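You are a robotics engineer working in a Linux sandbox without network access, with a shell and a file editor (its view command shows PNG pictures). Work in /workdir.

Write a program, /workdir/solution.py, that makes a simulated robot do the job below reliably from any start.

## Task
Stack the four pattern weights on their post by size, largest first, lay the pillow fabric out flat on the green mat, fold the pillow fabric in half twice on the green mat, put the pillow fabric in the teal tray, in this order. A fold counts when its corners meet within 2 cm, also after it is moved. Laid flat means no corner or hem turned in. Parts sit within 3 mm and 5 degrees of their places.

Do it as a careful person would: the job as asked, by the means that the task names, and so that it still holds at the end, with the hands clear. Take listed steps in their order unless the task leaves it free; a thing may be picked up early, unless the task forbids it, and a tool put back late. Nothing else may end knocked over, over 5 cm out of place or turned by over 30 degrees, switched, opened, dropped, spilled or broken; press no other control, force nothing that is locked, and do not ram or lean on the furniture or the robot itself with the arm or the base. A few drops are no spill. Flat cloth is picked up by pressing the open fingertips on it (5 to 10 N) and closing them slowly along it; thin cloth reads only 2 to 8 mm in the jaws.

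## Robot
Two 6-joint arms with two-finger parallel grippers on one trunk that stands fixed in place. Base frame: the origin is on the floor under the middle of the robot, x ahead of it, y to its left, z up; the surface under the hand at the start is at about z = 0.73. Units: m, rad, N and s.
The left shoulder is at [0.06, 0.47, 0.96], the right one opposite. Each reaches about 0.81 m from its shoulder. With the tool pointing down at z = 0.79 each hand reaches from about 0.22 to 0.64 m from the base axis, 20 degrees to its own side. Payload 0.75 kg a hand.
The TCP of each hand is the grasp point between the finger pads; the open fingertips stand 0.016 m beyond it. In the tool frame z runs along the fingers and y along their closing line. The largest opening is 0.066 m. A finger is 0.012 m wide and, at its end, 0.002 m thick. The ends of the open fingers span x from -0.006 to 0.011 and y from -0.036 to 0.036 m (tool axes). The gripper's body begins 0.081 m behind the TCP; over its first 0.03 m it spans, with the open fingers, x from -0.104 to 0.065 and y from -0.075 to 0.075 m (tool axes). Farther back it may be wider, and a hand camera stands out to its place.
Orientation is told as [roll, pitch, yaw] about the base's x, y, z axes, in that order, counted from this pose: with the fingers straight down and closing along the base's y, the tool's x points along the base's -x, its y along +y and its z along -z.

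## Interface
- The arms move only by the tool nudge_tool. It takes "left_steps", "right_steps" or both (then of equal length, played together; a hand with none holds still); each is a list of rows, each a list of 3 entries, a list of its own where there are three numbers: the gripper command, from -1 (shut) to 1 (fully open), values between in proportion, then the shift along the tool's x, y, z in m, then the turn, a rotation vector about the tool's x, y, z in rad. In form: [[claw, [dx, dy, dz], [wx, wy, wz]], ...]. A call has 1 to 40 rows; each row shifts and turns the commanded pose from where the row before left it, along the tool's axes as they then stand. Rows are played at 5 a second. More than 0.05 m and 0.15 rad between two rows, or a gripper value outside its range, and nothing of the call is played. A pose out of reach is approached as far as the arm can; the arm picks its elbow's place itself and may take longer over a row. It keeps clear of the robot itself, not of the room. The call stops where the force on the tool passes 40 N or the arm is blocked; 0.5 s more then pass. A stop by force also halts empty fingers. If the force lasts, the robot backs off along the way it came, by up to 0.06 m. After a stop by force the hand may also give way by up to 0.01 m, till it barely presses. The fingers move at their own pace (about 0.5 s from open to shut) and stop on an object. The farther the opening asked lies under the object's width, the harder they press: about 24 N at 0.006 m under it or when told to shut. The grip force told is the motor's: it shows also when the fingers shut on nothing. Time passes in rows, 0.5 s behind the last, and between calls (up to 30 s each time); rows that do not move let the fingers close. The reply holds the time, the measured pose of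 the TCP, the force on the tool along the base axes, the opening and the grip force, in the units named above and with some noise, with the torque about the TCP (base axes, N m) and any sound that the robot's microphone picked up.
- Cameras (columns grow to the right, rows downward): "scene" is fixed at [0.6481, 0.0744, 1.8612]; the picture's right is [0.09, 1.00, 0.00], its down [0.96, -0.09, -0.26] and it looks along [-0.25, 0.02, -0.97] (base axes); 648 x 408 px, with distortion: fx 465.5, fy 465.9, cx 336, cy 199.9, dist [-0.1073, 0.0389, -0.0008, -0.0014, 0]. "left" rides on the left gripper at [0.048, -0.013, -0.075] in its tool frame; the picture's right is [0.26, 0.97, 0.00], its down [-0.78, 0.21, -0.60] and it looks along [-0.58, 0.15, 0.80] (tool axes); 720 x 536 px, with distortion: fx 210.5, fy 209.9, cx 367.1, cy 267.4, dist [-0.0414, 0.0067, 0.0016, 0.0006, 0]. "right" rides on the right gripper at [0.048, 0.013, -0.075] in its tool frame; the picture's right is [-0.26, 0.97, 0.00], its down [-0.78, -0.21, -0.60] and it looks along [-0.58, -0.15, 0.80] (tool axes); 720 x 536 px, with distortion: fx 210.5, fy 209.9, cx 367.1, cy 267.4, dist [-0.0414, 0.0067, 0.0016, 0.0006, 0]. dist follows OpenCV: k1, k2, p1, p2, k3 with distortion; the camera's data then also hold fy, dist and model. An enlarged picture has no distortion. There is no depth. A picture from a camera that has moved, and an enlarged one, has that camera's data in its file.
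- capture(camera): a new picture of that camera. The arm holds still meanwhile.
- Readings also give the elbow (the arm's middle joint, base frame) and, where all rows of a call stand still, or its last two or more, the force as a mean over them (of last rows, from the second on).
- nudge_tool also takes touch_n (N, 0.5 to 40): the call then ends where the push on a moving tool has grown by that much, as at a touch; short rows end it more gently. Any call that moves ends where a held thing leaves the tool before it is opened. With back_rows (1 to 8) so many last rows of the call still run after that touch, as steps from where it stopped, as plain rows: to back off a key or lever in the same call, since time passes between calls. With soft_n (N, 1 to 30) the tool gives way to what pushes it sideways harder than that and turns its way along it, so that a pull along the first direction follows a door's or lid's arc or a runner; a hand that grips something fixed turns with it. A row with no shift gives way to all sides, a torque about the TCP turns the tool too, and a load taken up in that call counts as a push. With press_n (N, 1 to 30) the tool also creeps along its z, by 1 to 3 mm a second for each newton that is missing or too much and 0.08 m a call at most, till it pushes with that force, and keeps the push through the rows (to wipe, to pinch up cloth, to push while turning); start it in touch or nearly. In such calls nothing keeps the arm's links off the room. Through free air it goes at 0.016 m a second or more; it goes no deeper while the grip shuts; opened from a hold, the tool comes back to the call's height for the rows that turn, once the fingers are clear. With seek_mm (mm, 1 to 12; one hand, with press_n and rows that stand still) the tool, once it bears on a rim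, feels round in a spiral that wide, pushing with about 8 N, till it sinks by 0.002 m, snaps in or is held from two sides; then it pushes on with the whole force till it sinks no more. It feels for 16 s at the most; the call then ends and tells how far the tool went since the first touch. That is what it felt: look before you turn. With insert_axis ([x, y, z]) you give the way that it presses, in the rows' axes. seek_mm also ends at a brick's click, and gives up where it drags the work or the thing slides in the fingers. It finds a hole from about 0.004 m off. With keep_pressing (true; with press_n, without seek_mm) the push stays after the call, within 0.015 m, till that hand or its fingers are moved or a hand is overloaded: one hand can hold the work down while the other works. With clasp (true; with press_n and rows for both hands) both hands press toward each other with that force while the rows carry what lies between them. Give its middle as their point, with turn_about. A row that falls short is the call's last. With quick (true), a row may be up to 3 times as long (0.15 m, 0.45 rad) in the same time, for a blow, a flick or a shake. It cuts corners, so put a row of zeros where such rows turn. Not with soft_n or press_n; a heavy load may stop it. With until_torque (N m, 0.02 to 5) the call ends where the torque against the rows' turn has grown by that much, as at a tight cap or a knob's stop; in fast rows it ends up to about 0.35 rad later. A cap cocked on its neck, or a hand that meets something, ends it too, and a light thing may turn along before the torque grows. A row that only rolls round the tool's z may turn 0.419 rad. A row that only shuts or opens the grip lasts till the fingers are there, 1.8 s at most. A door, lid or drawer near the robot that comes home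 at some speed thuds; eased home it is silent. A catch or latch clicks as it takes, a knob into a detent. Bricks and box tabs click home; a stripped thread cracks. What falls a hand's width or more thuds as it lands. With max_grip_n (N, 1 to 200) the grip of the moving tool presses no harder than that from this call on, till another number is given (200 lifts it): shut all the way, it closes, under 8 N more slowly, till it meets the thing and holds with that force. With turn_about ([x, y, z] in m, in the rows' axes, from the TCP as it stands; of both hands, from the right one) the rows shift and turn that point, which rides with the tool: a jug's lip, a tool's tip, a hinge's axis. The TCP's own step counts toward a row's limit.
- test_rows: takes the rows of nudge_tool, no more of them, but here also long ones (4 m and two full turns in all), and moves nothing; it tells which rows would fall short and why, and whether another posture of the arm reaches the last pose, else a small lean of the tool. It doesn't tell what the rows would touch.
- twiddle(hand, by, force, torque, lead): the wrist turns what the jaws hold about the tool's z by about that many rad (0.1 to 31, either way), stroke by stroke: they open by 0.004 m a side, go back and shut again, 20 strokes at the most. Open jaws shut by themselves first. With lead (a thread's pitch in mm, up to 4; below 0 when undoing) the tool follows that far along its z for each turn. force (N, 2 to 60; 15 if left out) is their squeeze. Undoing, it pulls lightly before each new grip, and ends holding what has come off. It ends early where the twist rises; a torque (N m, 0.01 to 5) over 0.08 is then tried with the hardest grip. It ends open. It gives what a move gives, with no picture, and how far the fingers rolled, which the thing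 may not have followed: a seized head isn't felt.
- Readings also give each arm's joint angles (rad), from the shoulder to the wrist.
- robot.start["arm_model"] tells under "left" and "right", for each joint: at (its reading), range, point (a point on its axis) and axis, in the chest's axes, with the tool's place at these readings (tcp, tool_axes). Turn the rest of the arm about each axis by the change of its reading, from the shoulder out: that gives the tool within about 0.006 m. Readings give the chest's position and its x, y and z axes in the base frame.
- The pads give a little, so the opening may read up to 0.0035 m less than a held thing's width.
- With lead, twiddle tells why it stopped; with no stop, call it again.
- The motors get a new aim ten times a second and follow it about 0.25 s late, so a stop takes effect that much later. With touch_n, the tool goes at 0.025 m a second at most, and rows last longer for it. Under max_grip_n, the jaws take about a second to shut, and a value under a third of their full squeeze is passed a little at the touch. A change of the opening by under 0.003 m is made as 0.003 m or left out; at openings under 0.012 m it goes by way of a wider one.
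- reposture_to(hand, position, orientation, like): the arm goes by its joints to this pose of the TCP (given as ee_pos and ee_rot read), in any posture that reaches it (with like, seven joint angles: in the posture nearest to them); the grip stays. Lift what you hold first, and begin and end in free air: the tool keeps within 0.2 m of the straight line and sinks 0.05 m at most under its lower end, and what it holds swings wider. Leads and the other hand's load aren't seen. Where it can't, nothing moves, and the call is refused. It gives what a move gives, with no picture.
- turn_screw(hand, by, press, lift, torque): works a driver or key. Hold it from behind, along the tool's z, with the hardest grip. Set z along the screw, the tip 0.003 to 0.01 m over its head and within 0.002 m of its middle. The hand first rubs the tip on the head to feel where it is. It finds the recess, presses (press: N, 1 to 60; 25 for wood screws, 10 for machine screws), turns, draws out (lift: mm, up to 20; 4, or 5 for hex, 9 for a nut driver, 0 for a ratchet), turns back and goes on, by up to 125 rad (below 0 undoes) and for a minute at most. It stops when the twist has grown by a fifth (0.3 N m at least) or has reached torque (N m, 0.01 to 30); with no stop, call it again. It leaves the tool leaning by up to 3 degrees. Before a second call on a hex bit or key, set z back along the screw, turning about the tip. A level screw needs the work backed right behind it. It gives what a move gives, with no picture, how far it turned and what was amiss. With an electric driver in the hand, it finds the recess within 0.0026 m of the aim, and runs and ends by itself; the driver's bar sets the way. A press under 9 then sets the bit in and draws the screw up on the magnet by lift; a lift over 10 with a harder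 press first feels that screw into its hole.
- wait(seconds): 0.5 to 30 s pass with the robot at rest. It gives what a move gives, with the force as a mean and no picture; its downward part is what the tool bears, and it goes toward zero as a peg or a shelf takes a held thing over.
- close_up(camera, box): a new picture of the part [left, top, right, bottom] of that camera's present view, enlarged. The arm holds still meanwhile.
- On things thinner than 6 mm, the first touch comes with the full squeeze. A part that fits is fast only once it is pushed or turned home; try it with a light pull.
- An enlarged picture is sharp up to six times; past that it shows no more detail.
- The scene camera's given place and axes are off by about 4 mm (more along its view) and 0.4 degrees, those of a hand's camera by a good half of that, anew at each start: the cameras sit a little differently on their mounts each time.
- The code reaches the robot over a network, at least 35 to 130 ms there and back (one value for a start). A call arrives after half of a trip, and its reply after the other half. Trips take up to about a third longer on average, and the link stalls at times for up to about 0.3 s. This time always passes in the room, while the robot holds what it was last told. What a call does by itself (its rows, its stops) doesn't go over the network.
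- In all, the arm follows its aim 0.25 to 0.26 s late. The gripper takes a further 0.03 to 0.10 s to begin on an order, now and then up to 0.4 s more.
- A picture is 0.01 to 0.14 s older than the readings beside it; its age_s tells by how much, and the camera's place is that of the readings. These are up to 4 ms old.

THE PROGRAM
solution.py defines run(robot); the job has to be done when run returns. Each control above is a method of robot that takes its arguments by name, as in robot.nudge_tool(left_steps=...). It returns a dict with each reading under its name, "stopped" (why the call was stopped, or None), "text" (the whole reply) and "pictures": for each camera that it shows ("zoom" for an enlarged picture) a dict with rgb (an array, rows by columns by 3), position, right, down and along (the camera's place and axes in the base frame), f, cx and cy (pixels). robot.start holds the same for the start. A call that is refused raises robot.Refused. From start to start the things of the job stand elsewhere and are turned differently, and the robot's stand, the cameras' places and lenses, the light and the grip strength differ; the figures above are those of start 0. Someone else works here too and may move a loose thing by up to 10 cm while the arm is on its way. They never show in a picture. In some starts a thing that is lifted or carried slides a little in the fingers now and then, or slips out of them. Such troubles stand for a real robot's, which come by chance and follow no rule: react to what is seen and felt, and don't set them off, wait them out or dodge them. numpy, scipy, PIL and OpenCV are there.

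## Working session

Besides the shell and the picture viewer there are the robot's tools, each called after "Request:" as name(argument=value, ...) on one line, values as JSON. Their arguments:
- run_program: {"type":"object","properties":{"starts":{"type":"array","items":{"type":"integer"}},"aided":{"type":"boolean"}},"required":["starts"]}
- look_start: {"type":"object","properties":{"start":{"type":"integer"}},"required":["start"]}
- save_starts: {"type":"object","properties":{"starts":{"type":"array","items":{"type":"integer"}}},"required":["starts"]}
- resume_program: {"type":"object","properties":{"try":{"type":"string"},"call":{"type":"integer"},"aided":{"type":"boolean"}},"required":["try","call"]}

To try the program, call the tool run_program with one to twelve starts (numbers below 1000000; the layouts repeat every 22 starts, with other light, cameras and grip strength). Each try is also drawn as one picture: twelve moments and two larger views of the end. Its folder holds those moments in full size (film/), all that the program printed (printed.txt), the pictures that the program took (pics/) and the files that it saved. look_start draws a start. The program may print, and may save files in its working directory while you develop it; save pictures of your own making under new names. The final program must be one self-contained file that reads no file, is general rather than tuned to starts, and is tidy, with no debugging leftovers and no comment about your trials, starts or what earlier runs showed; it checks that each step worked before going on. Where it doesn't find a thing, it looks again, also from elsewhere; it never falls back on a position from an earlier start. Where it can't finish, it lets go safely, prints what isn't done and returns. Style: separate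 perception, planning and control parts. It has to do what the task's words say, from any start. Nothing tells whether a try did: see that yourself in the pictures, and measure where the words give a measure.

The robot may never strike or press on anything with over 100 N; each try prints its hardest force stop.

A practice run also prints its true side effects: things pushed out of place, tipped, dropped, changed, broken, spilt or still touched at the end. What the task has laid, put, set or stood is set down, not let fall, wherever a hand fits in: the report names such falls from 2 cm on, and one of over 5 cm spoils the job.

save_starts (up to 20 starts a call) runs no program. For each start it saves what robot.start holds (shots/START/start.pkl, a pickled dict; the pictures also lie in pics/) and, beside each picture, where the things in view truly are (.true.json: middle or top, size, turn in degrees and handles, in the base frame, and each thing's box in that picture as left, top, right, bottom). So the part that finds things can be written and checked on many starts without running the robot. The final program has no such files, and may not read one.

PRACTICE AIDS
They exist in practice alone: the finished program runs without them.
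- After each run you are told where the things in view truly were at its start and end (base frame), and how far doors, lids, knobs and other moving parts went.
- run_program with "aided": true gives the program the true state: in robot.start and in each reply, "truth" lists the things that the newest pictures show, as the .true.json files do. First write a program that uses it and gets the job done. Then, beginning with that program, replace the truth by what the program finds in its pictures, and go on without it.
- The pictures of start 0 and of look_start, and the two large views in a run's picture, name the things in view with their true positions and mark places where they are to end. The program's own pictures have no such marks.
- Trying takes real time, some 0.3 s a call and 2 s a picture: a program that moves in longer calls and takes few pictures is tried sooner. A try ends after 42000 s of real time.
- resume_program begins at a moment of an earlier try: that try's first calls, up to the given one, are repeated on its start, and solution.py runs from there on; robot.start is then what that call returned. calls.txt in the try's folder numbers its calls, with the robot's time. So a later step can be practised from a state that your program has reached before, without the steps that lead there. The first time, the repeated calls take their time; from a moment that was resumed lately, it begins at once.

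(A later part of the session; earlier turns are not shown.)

```bash
cd /workdir; cat src/75_fabric.py src/55_hands.py; cat e38.py; cat dev.py
```

```text
def look_at_fabric(rig, table):
    """The fabric's silhouette, from an enlarged picture of wherever it lies."""
    for _ in range(3):
        extent = fabric_extent(rig.scene_view())
        if extent is not None:
            top = TopView(rig.scene_view(above(extent.grown(0.05).corners)), extent.middle,
                          length(extent.size) / 2 + 0.05, 0.001, table.floor_at(extent.middle) + 0.003)
            for patch in fabric_patches(top):
                fab(); log('   seen', round(top.area(patch), 4), Silhouette(top, patch).box)  #dev
                return Silhouette(top, patch)
    raise Mishap("the fabric is not to be seen")


def take_tip(rig, table, hand, tip, bite, later):
    """Pinch a tip of the fabric after a close look at it; its middle line is to run in another direction later.

    Tells the grip."""
    arm, swing = rig.arms[hand], wrapped(bearing(later) - bearing(tip.inward))
    pose, cost = plan_bite(arm, table, tip, bite, swing)
    if cost > 10:
        raise Mishap("a tip of the fabric is out of reach")
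    if not travel(rig, {hand: pose}, bite.opening):
        raise Mishap("a hand was stopped on its way")
    if table.vessel_at(tip.place) == "basket":
        return gather(rig, hand, pose)
    tip, _ = tip_near(rig.hand_view(hand), tip)
    closer, cost = plan_bite(arm, table, tip, bite, swing)
    log('closer', (1000 * (closer.point - pose.point)).round(), round(cost, 2))  #dev
    return grip_on(tip, pinch(rig, hand, closer if cost < 10 else pose))


def span_of(rig):
    return float(length(rig.goal("left").point - rig.goal("right").point))


def hang_from(rig, hand, place):
    """Lift the fabric clear of everything by one hand, and bring it over a place."""
    arm, start = rig.arms[hand], rig.goal(hand)
    rig.move({hand: [reaching(arm, np.maximum(start.point, above(start.point, 0.15)), facing_of(start)),
                     reaching(arm, above(arm.within(start.point, 0.58), 0.56)),
                     reaching(arm, above(arm.within(place, 0.7), 0.55))]}, speed=0.24, rest=2)


def trail(rig, hand, stations):
    """Trail the fabric from the other hand's side across the mat; stations tell the way gone and the height."""
    hang_from(rig, hand, np.array([0.42, -0.15 * SIDE[hand]]))
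    first = rig.goal(hand).point[:2]
    rig.move({hand: [reaching(rig.arms[hand], above(first + (0.0, SIDE[hand] * way), height)) for way, height in stations]})


def set_down(rig, table):
    """Lay whatever fabric the hands hold on the mat, and let go of it."""
    hands = [hand for hand in HANDS if rig.jaws[hand] <= FABRIC_GRIP]
    if len(hands) == 2:
        stations = [held_across(table.mat, -0.05, np.clip(span_of(rig), 0.22, 0.34), height) for height in (0.2, 0.02)]
        rig.move(plan_carry(rig.arms, table, {hand: facing_of(rig.goal(hand)) for hand in HANDS}, stations))
    elif hands:
        park(rig, [OTHER[hands[0]]])
        trail(rig, hands[0], [(0.0, 0.42), (0.3, 0.1), (0.32, 0.02)])
    if hands:
        let_go(rig, hands, 0.05)


def hold_out(rig, table, spot, grips, way, stations):
    """Carry the held edge of the fabric through stations, as it is to be laid down going ahead (1) or back (-1)."""
    ahead, across = spot.axes.T
    facings = {hand: heading(bearing(-way * ahead - SIDE[hand] * across) + grips[hand].skew) for hand in HANDS}
    carry(rig, table, facings, [held_across(spot, *station) for station in stations], 0.15, rest=2)
    fab()  #dev


def sight_hanging_tip(rig, hand, twist):
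    """Turn the hanging fabric, bring its lowest tip to the height of a level hand, and find it; None if it is gone."""
    arm, holder = rig.arms[hand], rig.arms[OTHER[hand]]
    top = rig.goal(OTHER[hand]).point
    region = Rectangle(top[:2], np.full(2, 0.22), bearing(arm.outward(top)))
    rig.move({hand: side_pose(arm, above(top, 0.28), 0.2)}, jaws={hand: FULL_OPENING})
    tip = hanging_tip([rig.hand_view(hand)], region._replace(size=region.size * [0, 1]), (0.01, 0.42))
    if tip is None:
        return None
    rise = min(TABLE_Z + 0.15 - tip.point[2], TABLE_Z + 0.63 - top[2])
    height = tip.point[2] + rise - TABLE_Z
    facing = heading(bearing(holder.outward(top)) + twist)
    rig.move({OTHER[hand]: reaching(holder, top + rise * UP, facing)}, rest=2)
    views = []
    for aside in (-0.13, 0.22, 0.03):
        rig.move({hand: side_pose(arm, above(top, height + 0.05), 0.15, SIDE[hand] * aside)}, rest=1)
        views.append(rig.hand_view(hand, np.concatenate([above(region.grown(-0.03).corners, height + way)
                                                         for way in (-0.05, 0.04)])))
    return hanging_tip(views, region, (max(height - 0.06, 0.08), height + 0.05))


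def take_hanging_corner(rig, hand):
    """Take the lowest corner of the fabric that hangs from the other hand, once it is turned edgeways
    to the jaws. Tells the way from grip to grip."""
    arm, holder, twist = rig.arms[hand], OTHER[hand], 0.0
    clear = side_pose(arm, above(rig.goal(holder).point, 0.28), 0.2)
    rig.swing(hand, clear)
    for tolerance in (0.55, 0.55, 0.7, 0.9, 1.6, 1.6):
        tip = sight_hanging_tip(rig, hand, twist)
        log('NOTE tip', tip_error(rig, hand, tip and tip.point))  #dev
        if tip is None:
            break
        askew = wrapped(2 * (tip.plane - bearing(arm.outward(tip.point)))) / 2
        log('NOTE', round(np.degrees(askew)))  #dev
        twist = wrapped(2 * (twist - askew)) / 2 if abs(twist - askew) > 2.2 else twist - askew
        if abs(askew) > tolerance:
            continue
        grip = tip.point + HANGING_GRIP.offset[0] * UP
        rig.move({hand: [side_pose(arm, grip, back) for back in (0.09, 0.03)]})
        rig.hand_view(hand)  #dev
        rig.steer(hand, side_pose(arm, grip, -0.016))
        rig.set_jaws({hand: AIR_GRIP}, rows=3)
        log('PINCHED', hand, rig.opening(hand))  #dev
        if rig.opening(hand) > AIR_GRIP + 0.0003:
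            chord, grip = span_of(rig), grip + 0.05 * UP
            aslant = grip + (chord - 0.04) * unit([0, SIDE[holder], 1])
            rig.move({hand: side_pose(arm, grip), holder: reaching(rig.arms[holder], aslant, facing_of(rig.goal(holder)))})
            rig.swing(hand, side_pose(arm, grip + 0.02 * UP, lean=0.4))
            return chord
        rig.set_jaws({hand: FULL_OPENING})
        rig.move({hand: side_pose(arm, grip, 0.12)})
    rig.swing(hand, side_pose(arm, clear.point, lean=0.3))
    raise Mishap("no corner of the fabric hangs free")


def trail_next_corner(rig, table, spot, hand, chord):
    """Trail the fabric away from the robot, and let go with the hand that has no corner.

    Tells the corner for that hand to take, or None."""
    keeper, span = OTHER[hand], np.clip(chord - 0.012, 0.24, 0.44)
    grips = {keeper: HANGING_GRIP, hand: Grip(None, bearing(facing_of(rig.goal(hand))) + SIDE[hand] * np.pi / 2)}
    lane = Rectangle(np.array([0.3, spot.middle[1] / 2]), None, 0.0)
    hold_out(rig, table, lane, grips, 0, [(0.12, span - 0.01, 0.4), (0.0, span, 0.4)])
    hold_out(rig, table, lane, grips, 0, [(0.0, span, 0.37), (0.31, span, 0.09)])
    loosed = above(rig.goal(hand).point, 0.04)
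    carry(rig, table, {hand: facing_of(rig.goal(hand))}, [{hand: loosed}])
    let_go(rig, [hand], 0.04)
    park(rig, [hand])
    return next_corner(rig.arms[hand], table, look_at_fabric(rig, table), hem_bite(hand, -1), rig.goal(keeper).point, loosed)


def unfurl(rig, table, spot, hand):
    """Open out the fabric that a hand holds by any point. The other hand takes the corner that hangs lowest,
    and the first one then takes the next corner. Till that gives them a long hem, they go on by turns."""
    for _ in range(4):
        if Spy.t > KEEP.get('limit', 1e9): raise StepFailed('time')  #dev
        hang_from(rig, hand, np.array([0.44, 0.03 * SIDE[hand]]))
        corner = trail_next_corner(rig, table, spot, hand, take_hanging_corner(rig, OTHER[hand]))
        if corner is None:
            log('NOTE no corner', held_corners(rig))  #dev
            hand = OTHER[hand]
            continue
        log('NOTE', held_corners(rig), which_corner(corner))  #dev
        grip = take_tip(rig, table, hand, corner, hem_bite(hand, -1), np.array([1.0, -SIDE[hand]]))
        seen = lay_out(rig, table, spot, {hand: grip, OTHER[hand]: HANGING_GRIP}, -1, HEM_SPAN + 0.015)
        if seen.is_spread():
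            return
        if seen.depth(rig.goal(hand).point) < -0.09:
            hand = OTHER[hand]
        let_go(rig, [OTHER[hand]], 0.04)
        park(rig, [OTHER[hand]])
    raise Mishap("the fabric shows no long hem")


def trail_out(rig, table, spot, grips, way, stations):
    """Hang the fabric up by the long hem in the hands and lower it through stations."""
    carry(rig, table, {hand: facing_of(rig.goal(hand)) for hand in HANDS},
          [{hand: above(rig.goal(hand).point, 0.14) for hand in HANDS}])
    hold_out(rig, table, spot, grips, way, [(0.0, stations[0][1] - 0.005, 0.38), stations[0]])
    hold_out(rig, table, spot, grips, way, stations[1:])


def lay_out(rig, table, spot, grips, way, span=HEM_SPAN):
    """Lay the fabric on its spot by the long hem in the hands, going ahead (1) or back (-1), and let go
    if it has spread. Tells its silhouette before that."""
    trail_out(rig, table, spot, grips, way, [(way * (0.14 - short), span, height) for short, height in landing(0.3, 0.024)])
    seen = look_at_fabric(rig, table)
    log('NOTE dis', round(1000 * seen.disorder(-way)), *map(which_corner, seen.hem(-way).values()))  #dev
    if seen.is_spread():
        unpinch(rig, table, grips, hem_corners(*spot.corners[list(Silhouette.HEMS[way])], way))
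    return seen


def take_hem(rig, table, spot, seen, way):
    """Take the far (1) or the near (-1) hem by both its ends; tells the grips."""
    ahead, across = spot.axes.T
    grips = {}
    for hand, corner in seen.hem(way).items():
        grips[hand] = take_tip(rig, table, hand, corner, hem_bite(hand, way), -way * ahead - SIDE[hand] * across)
        if len(grips) == 1:
            rig.move({hand: shifted(rig.goal(hand), -0.03 * SIDE[hand] * across)})
    log('grips', grips)  #dev
    return grips


def spread_out(rig, table, tried):
    """Get the fabric to lie flat on the mat, from whatever state it is in; tells its silhouette."""
    way, stretched = 1, []
    for _ in range(14):
        park(rig)
        survey(rig, table)
        seen, spot = look_at_fabric(rig, table), plan_spot(table)
        on_mat = table.mat.depth(seen.rim).min() > -0.003
        gaps(); log('NOTE', ''.join('xo'[int(o)] for o in seen.open_corners()), round(1000 * seen.deepest_dent()), round(1000 * table.mat.depth(seen.rim).min()))  #dev
        if on_mat and seen.is_flat():
            return seen
        if Spy.t > KEEP.get('limit', 1e9): raise StepFailed('time')  #dev
        slack = [line for line in (*seen.HEMS.values(), *seen.DIAGONALS) if line not in stretched
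                 and seen.shortfall(line) > 0.012 and seen.open_corners()[list(line)].all()]
        if seen.is_spread() and slack:
            stretched.append(max(slack, key=seen.shortfall))
            log('NOTE stretch', *stretched[-1])  #dev
            stroke(rig, table, plan_stretch(seen, stretched[-1]))
            continue
        stretched = []
        if seen.is_spread():
            way = min((-1, 1), key=lambda option: seen.disorder(option) + 0.005 * (option == way))
            log('NOTE relay', way)  #dev
            if not lay_out(rig, table, spot, take_hem(rig, table, spot, seen, way), way).is_spread():
                raise Mishap("a corner has slipped out")
        else:
            hand, tip = plan_heap_grip(rig.arms, table, seen, tried)
            tried.append(tip.place)
            take_tip(rig, table, hand, tip, HEAP_BITE, tip.inward)
            unfurl(rig, table, spot, hand)
    raise Mishap("the fabric does not lie flat")


def travel(rig, poses, opening=None, rest=0):
    """Go over everything on the table to above the given poses."""
    paths = {}
    for hand, pose in poses.items():
        paths[hand] = [end if end.point[2] > TABLE_Z + TRAVEL_HEIGHT else Pose(above(end.point, TRAVEL_HEIGHT), end.axes)
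                       for end in (rig.goal(hand), pose)]
    return rig.move(paths, speed=0.23, jaws=None if opening is None else dict.fromkeys(poses, opening), rest=rest)


def carry(rig, table, facings, stations, speed=0.2, rest=0):
    """Lead the hands that hold the fabric through stations."""
    if not rig.move(plan_carry(rig.arms, table, facings, stations), speed, rest=rest):
        raise Mishap("a hand was stopped on its way")


def press_down(rig, poses, push=PINCH_PUSH):
    """Set the fingertips of one or both hands down with a push. The soft arms creep aside under it, and are led back."""
    if max(rig.goal(hand).point[2] - pose.point[2] for hand, pose in poses.items()) > 0.025:
        rig.move({hand: raised(pose, 0.012) for hand, pose in poses.items()})
    aims = {hand: Pose(pose.point + rig.miss(hand) - push / 5000 * UP, pose.axes) for hand, pose in poses.items()}
    for stiffness in (3000, 1500, 1200, 1200):
        arrived = rig.move(aims, speed=0.06)
        where(rig, *aims)  #dev
        aims = {hand: raised(shifted(aim, (poses[hand].point - rig.tip(hand).point)[:2]), (rig.push(hand) - push) / stiffness)
                for hand, aim in aims.items() if not push - 3 < rig.push(hand) < push + 6}
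        if not (arrived and aims):
            return


def sweep(rig, ends, opening):
    """Draw fingertips that bear on the fabric along the table to their ends."""
    for _ in range(2):
        rig.move({hand: shifted(rig.goal(hand), end - rig.tip(hand).point[:2]) for hand, end in ends.items()},
                 speed=0.04, jaws=dict.fromkeys(ends, opening))
        where(rig)  #dev
    [rig.hand_view(h) for h in ends if KEEP.get('peek')]  #dev


def lift_off(rig, hands):
    rig.move({hand: Pose(rig.tip(hand).point + 0.07 * UP, rig.goal(hand).axes) for hand in hands}, speed=0.15)


def gather(rig, hand, pose):
    """Take hold of the uppermost fold of a heap: a bunch of folds would tangle in the jaws."""
    for height in np.arange(0.031, 0.0, -0.008):
        rig.set_jaws({hand: HEAP_BITE.opening})
        rig.move({hand: raised(pose, height)}, speed=0.12)
        where(rig, hand); rig.hand_view(hand)  #dev
        rig.set_jaws({hand: AIR_GRIP}, rows=4)
        log('PINCHED', hand, rig.opening(hand))  #dev
        if rig.opening(hand) > 0.0015:
            break
    rig.move({hand: raised(pose, height + 0.03)}, speed=0.1)
    rig.hand_view(hand)  #dev


def pinch(rig, hand, pose):
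    """Gather a pleat of the uppermost layer between the fingertips; tells where they were set down."""
    press_down(rig, {hand: pose})
    grip = rig.tip(hand)
    rig.set_jaws({hand: FABRIC_GRIP})
    rig.move({hand: raised(pose, 0.035)}, speed=0.1)
    log('PINCHED', hand, rig.opening(hand)); rig.hand_view(hand)  #dev
    return grip


def let_go(rig, hands, opening):
    """Open the jaws and draw the fingers straight up."""
    rig.set_jaws(dict.fromkeys(hands, opening))
    lift_off(rig, hands)


def unpinch(rig, table, grips, corners):
    """Set the held corners of a hem down in their places.

    The hands come down toward each other, so that the loose ends trail out behind them and are not
    turned under. The opening fingers then draw the pleats out flat."""
    across = unit(corners["left"].place - corners["right"].place)
    ends = {hand: plan_release(rig.arms[hand], table, grips[hand], corners[hand]) for hand in HANDS}
    rig.move({hand: raised(shifted(end, -0.008 * SIDE[hand] * across), 0.02) for hand, end in ends.items()}, speed=0.12)
    pleats = {hand: end for hand, end in ends.items() if grips[hand] is not HANGING_GRIP}
    press_down(rig, {hand: shifted(end, -0.034 * SIDE[hand] * across) for hand, end in pleats.items()})
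    for hand, end in pleats.items():
        sweep(rig, {hand: end.point[:2] + 0.003 * SIDE[hand] * across}, PLEAT_WIDTH)
    lift_off(rig, pleats)
    for hand in set(ends) - set(pleats):
        rig.move({hand: raised(ends[hand], 0.004)}, speed=0.1)
        let_go(rig, [hand], FULL_OPENING)


def unscoop(rig, hands, outward, opening):
    """Let go of a scooped hem by drawing the outer fingers away, so that it falls outward."""
    rig.move({hand: shifted(rig.goal(hand), opening / 2 * outward) for hand in hands}, 0.04, dict.fromkeys(hands, opening))
    lift_off(rig, hands)


def swivel(rig, paths):
    """Turn folded fabric on the mat under the fingertips."""
    starts = {hand: path[0] for hand, path in paths.items()}
    travel(rig, starts, STROKING_JAWS)
    press_down(rig, starts, 12.0)
    rig.move({hand: [Pose(pose.point + rig.goal(hand).point - path[0].point, pose.axes) for pose in path[1:]]
              for hand, path in paths.items()}, speed=0.06)
    where(rig)  #dev
    lift_off(rig, paths)
    rig.move({hand: shifted(rig.goal(hand), -0.08 * rig.arms[hand].outward(path[-1].point)) for hand, path in paths.items()})


def stroke(rig, table, strokes, push=PINCH_PUSH):
    """Shift the fabric under the fingertips of one or both hands; a stroke tells a place and a shift."""
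    plans = {hand: plan_stroke(rig.arms[hand], table, *path) for hand, path in strokes.items()}
    poses = {hand: pose for hand, (pose, _) in plans.items()}
    if max(cost for _, cost in plans.values()) < 10 and travel(rig, poses, STROKING_JAWS):
        press_down(rig, poses, push)
        sweep(rig, {hand: rig.tip(hand).point[:2] + shift for hand, (_, shift) in strokes.items()}, STROKING_JAWS)
        lift_off(rig, strokes)


def main(robot):
    rig=Rig(robot); table=Table(calibrate(rig)); KEEP['limit']=V.get('limit',300)
    try: put_fabric_away(rig,table,[]); log('NOTE DONE',round(Spy.t))
    except StepFailed as e: log('NOTE FAILED',e)


# ---------------------------------------------------------------- development hooks
import pickle, time, base64, zlib, traceback
np.set_printoptions(precision=4, suppress=True, linewidth=220)
_LOG = open('log.txt', 'w'); _VIEWS = []; _T0 = time.time()
def log(*a): print(f'[{Spy.n} {Spy.t:.0f}s {time.time()-_T0:.0f}r]', *a, file=_LOG, flush=True)
class Spy:
    n = 0; t = 0.; truth = {}; rig = None; states = {}
    def __init__(s, robot): s._r = robot; s.start = robot.start; s.Refused = robot.Refused; Spy.truth = {t['name']: t for t in robot.start.get('truth', [])}
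    def __getattr__(s, name):
        def call(**kw):
            Spy.n += 1
            r = getattr(s._r, name)(**kw); Spy.t = r.get('t', Spy.t)
            Spy.truth.update({t['name']: t for t in r.get('truth', [])})
            extra = [l for l in r['text'].split('\n') if not l.startswith(('t:', 'left_', 'right_', 'chest', 'left joints', 'right joints', 'taken', 'stops so far')) and 'of its own' not in l]
            if extra: log('   >>', name, extra)
            if Spy.rig is not None:
                d = {k: v for k, v in Spy.rig.__dict__.items() if k in ('command', 'aim', 'lead', 'jaws', 'reading', 'adrift')}
                if 't' in r: d['reading'] = r
                d['reading'] = {k: v for k, v in d['reading'].items() if k not in ('pictures', 'truth', 'text', 'arm_model')}
                d['command'] = {h: tuple(p) for h, p in d['command'].items()}
                Spy.states[Spy.n] = pickle.dumps(d)
            return r
        return call
def _spy_view(name):
    plain = getattr(Rig, name)
    def f(self, *a, **k):
        v = plain(self, *a, **k)
        _VIEWS.append(dict(n=Spy.n, kind=name, hand=a[0] if a and isinstance(a[0], str) else None, pose=tuple(v.pose), focal=v.focal, centre=v.centre, distortion=v.distortion,
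                           png=cv2.imencode('.png', v.rgb)[1], tips={h: tuple(self.tip(h)) for h in HANDS}, opening={h: self.opening(h) for h in HANDS}, truth=dict(Spy.truth)))
        return v
    setattr(Rig, name, f)
_spy_view('hand_view'); _spy_view('scene_view')
_plain_init = Rig.__init__
def _init(self, robot): _plain_init(self, robot); Spy.rig = self
Rig.__init__ = _init
def where(rig, *hands):
    for h in hands or HANDS:
        t, g = rig.tip(h), rig.goal(h)
        log('  ', h, t.point, 'err', (1000 * (t.point - g.point)).round(1), np.degrees(turn_vector(t.axes @ g.axes.T)).round(1), 'F', rig.reading[h + '_wrist_force'], 'o', rig.opening(h), 'q', rig.angles(h).round(2))
def fab():
    f = Spy.truth.get('pillow fabric')
    if f: log('   fabric', f['own_corners'], 'open', f['lies_open'], 'top', f['top_z'], {k: v for k, v in f.items() if k not in ('name', 'corners', 'own_corners', 'lies_open', 'top_z', 'centre')}); return np.array(f['own_corners'])
def off_truth(name, p):
    name = {0.058: 'large', 0.05: 'medium', 0.042: 'small', 0.034: 'tiny'}[name] + ' pattern weight' if not isinstance(name, str) else {'basket': 'remnant basket', 'weight tray': 'pattern weight tray'}.get(name, name)
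    if name in Spy.truth and 'off' in KEEP: return 'off', (1000 * (p - KEEP['off'][:2] - Spy.truth[name]['centre'][:2])).round(1).tolist(), Spy.truth[name]['centre'][2]
KEEP = {}
def restore(robot):
    D = pickle.loads(zlib.decompress(base64.b64decode(STATE)))
    key = lambda r: np.r_[r['t'], r['left_ee_pos'], r['right_ee_pos']]
    d = min(D, key=lambda d: np.abs(key(pickle.loads(d['state'])['reading']) - key(robot.start)).sum()); Spy.which = D.index(d) if 0 else [x is d for x in D].index(True)
    log('resumed', d['name'], d['n'], key(pickle.loads(d['state'])['reading']) - key(robot.start))
    real = robot.start; robot.start = d['start']
    for p in robot.start['pictures'].values(): p['rgb'] = np.zeros(p['rgb'], np.uint8)
    rig = Rig(robot); rig.__dict__.update(pickle.loads(d['state'])); rig.command = {h: Pose(*p) for h, p in rig.command.items()}
    for h in HANDS: rig.arms[h].errors = d['errors'][h]
    rig.scene.pose = Pose(*d['scene']); Spy.n = d['n']; KEEP.update(d['keep'])
    return rig, Rectangle(*KEEP['mat'])
def run(robot):
    spy = Spy(robot)
    try: main(spy)
    except BaseException: log(traceback.format_exc()); print(traceback.format_exc()[-600:])
    rig = Spy.rig; st = dict(spy.start); st['pictures'] = {c: {**p, 'rgb': p['rgb'].shape} for c, p in st['pictures'].items()}
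    pickle.dump(dict(start=st, states=Spy.states, errors={h: rig.arms[h].errors for h in HANDS}, scene=tuple(rig.scene.pose), keep=KEEP), open('state.pkl', 'wb'))
    pickle.dump(_VIEWS, open('views.pkl', 'wb')); log('end')
FOCALS=[465,328,323,335,377,316,358,452,301,287,336,358,420,373,321,294,409,330,454,510,494,323]
def variant(rig, starts):
    return int(np.argmin([abs(FOCALS[s] + 0.5 - rig.scene.focal[0]) for s in starts]))
def true_obstacles():
    out = []; off = KEEP['off'][:2]
    for name, size, h in (('teal tray', None, 0.04), ('remnant basket', None, 0.06), ('pattern weight tray', None, 0.012), ('weight post', 0.088, 0.012), ('weight post', 0.05, 0.084)):
        t = Spy.truth.get(name)
        if t: out.append(Obstacle(Rectangle.around(Rectangle(np.array(t['centre'][:2]) + off, np.array([size, size] if size else t['size'][:2]), 0 if size else np.radians(t['yaw'])).corners), h))
        else: log('no truth of', name)
    return out
def gaps():
    if not Spy.truth: return
    C = np.array(Spy.truth['pillow fabric']['own_corners']); D = 1000 * length(C[:, None] - C[None]); log('   GAPS', [int(D[a, b]) for a, b in ((0, 1), (1, 2), (2, 3), (3, 0), (0, 2), (1, 3))])

def held_corners(rig):
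    if not Spy.truth: return ''
    C=np.array(Spy.truth['pillow fabric']['own_corners'])+KEEP['off']
    return ' '.join(f"{h[0]}{np.argmin(d)}:{1000*d.min():.0f}" for h in HANDS for d in [length(C-rig.tip(h).point)])
def tip_error(rig,h,tip):
    if not Spy.truth: return tip
    C=np.array(Spy.truth['pillow fabric']['own_corners'])+KEEP['off']; k=np.argmin(C[:,2]); top=rig.tip(OTHER[h]).point
    return str((1000*(top[2]-C[:,2])).round().astype(int).tolist()).replace(' ','')+('None' if tip is None else str((1000*(tip-C[k])@turn(bearing(rig.arms[h].outward(top))*UP)).round().astype(int).tolist()).replace(' ',''))
def which_corner(tip):
    if not Spy.truth: return ''
    d=length(TC()-tip.place); return f'c{np.argmin(d)}:{1000*d.min():.0f}'
def TC(): return np.array(Spy.truth['pillow fabric']['own_corners'])[:,:2]+KEEP['off'][:2]
def cg(tag=''):
    if not Spy.truth: return
    C=np.array(Spy.truth['pillow fabric']['own_corners']); C=1000*(C-[0,0,.73]); D=length(C[:,None]-C[None])
    if D.max()>200: k=1+np.argmin(D[0,1:]); a,b=[i for i in (1,2,3) if i!=k]; out=[np.r_[(C[j]-C[i])[:2],C[j,2]].round().astype(int).tolist() for p in sorted([(0,k),(a,b)],key=lambda p:C[p[0],1]) for i,j in [sorted(p,key=lambda i:C[i,2])]]
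    else: out=[int(D.max())]+(C-[*C[:,:2].mean(0),0]).round().astype(int).tolist()
    log('NOTE',tag+str(out).replace(' ',''))
def mark():
    if Spy.truth: C=np.array(Spy.truth['pillow fabric']['own_corners']); k=sorted(np.argsort(C[:,2])[:2],key=lambda i:C[i,1]); KEEP['mark']=(k,C[k,:2])
def moved():
    if Spy.truth: k,B=KEEP['mark']; log('NOTE mv'+str((1000*(np.array(Spy.truth['pillow fabric']['own_corners'])[k,:2]-B)).round().astype(int).tolist()).replace(' ',''))
def top_error(place):
    if not Spy.truth: return ''
    C=np.array(Spy.truth['pillow fabric']['own_corners'])+KEEP['off']; k=np.argmax(C[:,2]-(length(C[:,:2]-place)>0.06))
    return str((1000*(place-C[k,:2])).round().astype(int).tolist()).replace(' ','')
def resumed(robot):
    rig,mat=restore(robot); table=Table(mat); view=rig.scene_view()
    for name,t in (('teal tray','teal tray'),('basket','remnant basket'),('weight tray','pattern weight tray')):
        table.see_vessel(view,name,np.array(Spy.truth[t]['centre'][:2]) if t in Spy.truth else np.array([.65,.33]),0.1)
    survey(rig,table); return rig,table
def polar(tag):
    f=Spy.truth['pillow fabric']; C=1000*np.array(f['own_corners']); m=C[:,:2].mean(0); r=unit(m-1000*np.array(f['centre'][:2]))
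    P=(C[:,:2]-m)@np.array([r,leftward(r)]).T; s=lambda v:str(v.round().astype(int).tolist()).replace(' ','')
    log('NOTE',tag,int(length(C[:,None]-C[None]).max()),'r'+s(P[:,0]),'t'+s(P[:,1]),'z'+s(C[:,2]-730))
def modes(tag):
    if not Spy.truth: return
    f=Spy.truth['pillow fabric']; C=1000*np.array(f['own_corners']); m=C[:,:2].mean(0); r=unit(m-1000*np.array(f['centre'][:2]))
    P=(C[:,:2]-m)@np.array([r,leftward(r)*KEEP.get('tsign',1)]).T; s=lambda v:str(v.round().astype(int).tolist()).replace(' ','')
    M=np.array([[1,-1,-1,1],[-1,-1,1,1],[1,-1,1,-1]])/2   # half c0c3 - c1c2, inner - outer, skew
    log('NOTE',tag,int(length(C[:,None]-C[None]).max()),'r'+s(M@P[:,0])+'t'+s(M@P[:,1])+'z%d'%(C[:,2].max()-730))
```

```bash
cd /workdir; cat tmp/nt.sh tmp/hv.py tmp/t3.py; grep -n "PINCHED\|cost\|NOTE\|FOLD" runs/069_start7/log.txt | tail -40; grep -n "PINCHED\|cost\|NOTE\|FOLD" runs/069_start2/log.txt | tail -30
```

```text
#!/bin/bash
for d in /workdir/runs/$1_start*; do echo "== ${d##*/}"; grep -E "NOTE|PINCH|STOP|GAPS|Trace|Error$2" $d/log.txt | sed -E 's/^\[([0-9]+) [0-9]+s [0-9]+r\] */\1 /; s/NOTE //; s/stopped in row [0-9]+ //; s/; the commanded.*//; s/the held thing left the tool/LT/; s/PINCHED (.)[a-z]+ /P\1/' | cut -c1-150 | tr '\n' '|'; echo; done
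import sys; sys.path.insert(0,'/workdir')
from ld import *
# hv.py NNN cols start:a-b,...  hand views (upright crop) and zoomed scene views, with true corners
ims=[];lab=[]; cols=int(sys.argv[2]); w=1920//cols; R=float(os.environ.get('R',0.13))
for a in sys.argv[3:]:
    *rr,s,ns=a.split(':'); sys.argv[1]=(rr or [sys.argv[1]])[0]; r=glob.glob(f'/workdir/runs/{sys.argv[1]}_start{s}')+glob.glob(f'/workdir/runs/{sys.argv[1]}_start{s}_*'); r=os.path.basename(r[0]); K=state(r)['keep']; V=views(r)
    for n in ns.split(','):
        a,b=map(int,(n.split('-')*2)[:2])
        for v in V:
            if not a<=v.n<=b or (not v.hand and v.focal[0]<560): continue
            f=v.truth.get('pillow fabric'); C=np.array(f['own_corners'])+K['off'] if f else []
            if v.hand:
                im=v.rgb.copy(); Q=[np.ravel(v.pixels(c)) for c in C]
                if np.any(v.distortion): im=im[40:340,170:570]; Q=[q-[170,40] for q in Q]
                Q=[(np.array(im.shape[1::-1])-1-q)*w/im.shape[1] for q in Q]; im=cv2.resize(im[::-1,::-1],(w,w*im.shape[0]//im.shape[1]),interpolation=cv2.INTER_CUBIC)
            else:
                mid=hit_level(v.pose.point,v.rays(np.array([v.rgb.shape[1::-1]])/2))[0]; span=min(R*2,abs(v.pose.point[2]-.73)*v.rgb.shape[0]/2/v.focal[0]*1.15)
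                t=TopView(v,mid,span,2*span/w); im=t.rgb[w//8:-w//8-1,:w].copy(); Q=[((hit_level(v.pose.point,(c-v.pose.point)[None])[0]-t.origin)/t.step)[::-1]-[0,w//8] for c in C]
            for k,(q,c) in enumerate(zip(Q,C)):
                q=tuple(int(x) for x in np.clip(q,-999,9999)); cv2.circle(im,q,2,(0,0,255),-1); cv2.putText(im,f'{k}',(q[0]+3,q[1]-2),0,0.45,(0,255,255),1,cv2.LINE_AA)
            ims.append(im); lab.append(f'{s}:{v.n} {(v.hand or " ")[0]}')
sheet(ims,cols,labels=lab)
import sys; sys.path.insert(0,'/workdir')
from ld import *
# t3.py NNN cols width start:first-last ...  (zoom top views only)
ims=[];lab=[]; w=int(sys.argv[3]); reach=float(os.environ.get('R',0.3))
for a in sys.argv[4:]:
    s,rg=a.split(':'); a,b=map(int,rg.split('-')); r=f'{sys.argv[1]}_start{s}'; mat=Rectangle(*state(r)['keep']['mat'])
    for v in views(r):
        if v.kind=='scene_view' and v.focal[0]>560 and a<=v.n<=b:
            t=TopView(v,mat.middle,reach,2*reach/w); im=t.rgb.copy(); f=v.truth.get('pillow fabric')
            if f:
                off=mat.middle-v.truth['green mat']['top'][:2]
                for k,c in enumerate(f['own_corners']):
                    c=np.array(c)+np.r_[off,0]; p=hit_level(v.pose.point,(c-v.pose.point)[None])[0]
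                    q=tuple(int(x) for x in ((p-t.origin)/t.step)[::-1]); cv2.circle(im,q,3,(0,0,255),-1); cv2.putText(im,f'{k}:{1000*(c[2]-.73):.0f}',(q[0]+4,q[1]),0,0.45,(0,255,255),1,cv2.LINE_AA)
            ims.append(im[int(w*.1):int(w*.9)]); lab.append(f'{s}:{v.n}')
sheet(ims,int(sys.argv[2]),labels=lab)
51:[39 34s 64r] NOTE xxxx 15 -188
53:[44 52s 99r] PINCHED left 0.003
54:[57 69s 159r] NOTE tip [343,295,159,203][-4,0,4]
55:[57 69s 159r] NOTE 15
56:[61 75s 180r] PINCHED right 0.0015
61:[71 95s 286r] NOTE l1:369 r0:22 c1:1
66:[78 107s 334r] PINCHED left 0.0023
71:[84 119s 377r] NOTE dis 0 c3:2 c2:3
84:[96 132s 413r] NOTE oooo 17 19
85:[96 132s 413r] NOTE stretch 1 3
103:[109 152s 449r] NOTE oooo 12 13
104:[109 152s 449r] NOTE FLAT 152
139:[134 185s 521r] cost left 0.00040000000000004013
140:[134 185s 521r] cost right 0.17639999999999925
148:[142 201s 558r] PINCHED left 0.0025
149:[143 201s 559r] PINCHED right 0.0025
150:[145 208s 580r] NOTE [[23,-20,19],[7,-13,30]]
151:[148 214s 603r] NOTE [[-1,16,1],[-1,-14,2]]
158:[156 222s 623r] NOTE FOLD[[0,16,1],[-2,-14,2]]
159:[156 222s 623r] NOTE size 10.0 19.0 1.028
175:[169 243s 686r] cost left 1.2703433913178208e-30
176:[169 243s 686r] cost right 0.0004000000000000414
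177:[169 243s 686r] NOTE SW[[16,3,1],[-14,1,2]]
185:[177 262s 755r] PINCHED left 0.0034
186:[178 262s 757r] PINCHED right 0.0089
187:[180 267s 781r] NOTE [37,[2,-6,2],[8,-6,30],[-13,-7,9],[2,20,4]]
188:[183 271s 808r] NOTE [36,[12,-10,1],[-16,-3,3],[-10,-4,1],[14,18,1]]
195:[191 277s 831r] NOTE FOLD[40,[12,-9,1],[-18,-5,2],[-8,-4,1],[14,18,1]]
196:[191 277s 831r] NOTE size 24.0 8.0 1.095
200:[198 296s 912r] PINCHED left 0.0042
211:[207 309s 961r] NOTE FOLD[44,[11,-8,5],[-13,-3,10],[-13,-12,16],[14,22,5]]
212:[207 309s 961r] NOTE size 28.0 3.0 1.095
213:[207 309s 961r] NOTE in 8
214:[207 309s 961r] NOTE DONE 309
109:[133 177s 580r] NOTE dis 60 c0:14 c1:3
133:[150 196s 633r] NOTE oxoo 3 -7
134:[150 196s 633r] NOTE relay -1
138:[156 206s 654r] PINCHED right 0.0024
146:[167 220s 707r] PINCHED left 0.0024
152:[175 233s 754r] NOTE dis 0 c3:3 c2:3
172:[188 247s 794r] NOTE oooo 6 10
173:[188 247s 794r] NOTE FLAT 247
235:[235 316s 917r] cost left 0.0004000000000000412
236:[235 316s 917r] cost right 0.17639999999999928
245:[243 332s 957r] PINCHED left 0.0024
246:[244 332s 958r] PINCHED right 0.0024
247:[246 339s 977r] NOTE [[8,-10,22],[3,-9,28]]
248:[249 344s 1000r] NOTE [[13,-11,11],[1,-9,1]]
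255:[257 352s 1022r] NOTE FOLD[[-12,11,10],[1,-9,1]]
256:[257 352s 1022r] NOTE size 10.0 14.0 1.019
272:[270 373s 1073r] cost left 1.281898970984144e-30
273:[270 373s 1073r] cost right 0.00040000000000004165
274:[270 373s 1073r] NOTE SW[[-9,-13,14],[-9,-2,2]]
284:[279 389s 1118r] PINCHED left 0.0082
285:[280 389s 1119r] PINCHED right 0.0034
286:[282 394s 1142r] NOTE [51,[23,-1,19],[19,3,46],[-16,-6,26],[-25,3,20]]
287:[287 400s 1181r] NOTE [44,[25,4,4],[-1,0,5],[-16,-14,1],[-7,10,3]]
294:[295 406s 1202r] NOTE FOLD[45,[25,5,3],[-1,0,5],[-16,-15,1],[-7,10,3]]
295:[295 406s 1202r] NOTE size 20.0 16.0 1.094
299:[302 419s 1240r] PINCHED left 0.0034
310:[311 432s 1295r] NOTE FOLD[48,[16,4,5],[-5,6,9],[-21,-13,32],[11,2,5]]
311:[311 432s 1295r] NOTE size 26.0 7.0 1.118
312:[311 432s 1295r] NOTE in 5
313:[311 432s 1295r] NOTE DONE 432
```

```bash
cd /workdir; R=0.2 python3 tmp/hv.py 069 4 7:169-191 2:270-295; grep -n "PINCHED\|NOTE" runs/069_start9/log.txt | tail -16
```

```text
390:[323 441s 1054r] NOTE [[13,-13,27],[7,-11,35]]
391:[328 448s 1083r] NOTE [[-3,11,1],[-3,-10,2]]
398:[336 456s 1102r] NOTE FOLD[[-4,11,1],[-2,-9,2]]
399:[336 456s 1102r] NOTE size 9.0 18.0 1.03
414:[347 474s 1141r] NOTE SW[[10,4,1],[-10,3,2]]
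421:[354 488s 1189r] PINCHED left 0.0035
422:[355 488s 1191r] PINCHED right 0.0031
423:[357 491s 1210r] NOTE [42,[10,-10,16],[6,-6,47],[-8,3,13],[-8,13,12]]
424:[360 496s 1232r] NOTE [35,[8,-10,3],[-19,-6,2],[0,0,1],[10,16,1]]
431:[368 500s 1250r] NOTE FOLD[34,[8,-10,3],[-18,-6,2],[0,0,1],[10,16,1]]
432:[368 500s 1250r] NOTE size 17.0 12.0 1.079
437:[376 514s 1288r] PINCHED left 0.0039
448:[385 526s 1344r] NOTE FOLD[41,[10,-5,8],[-10,-1,8],[-10,-12,23],[10,19,5]]
449:[385 526s 1344r] NOTE size 22.0 1.0 1.042
450:[385 526s 1344r] NOTE in 9
451:[385 526s 1344r] NOTE DONE 526
```

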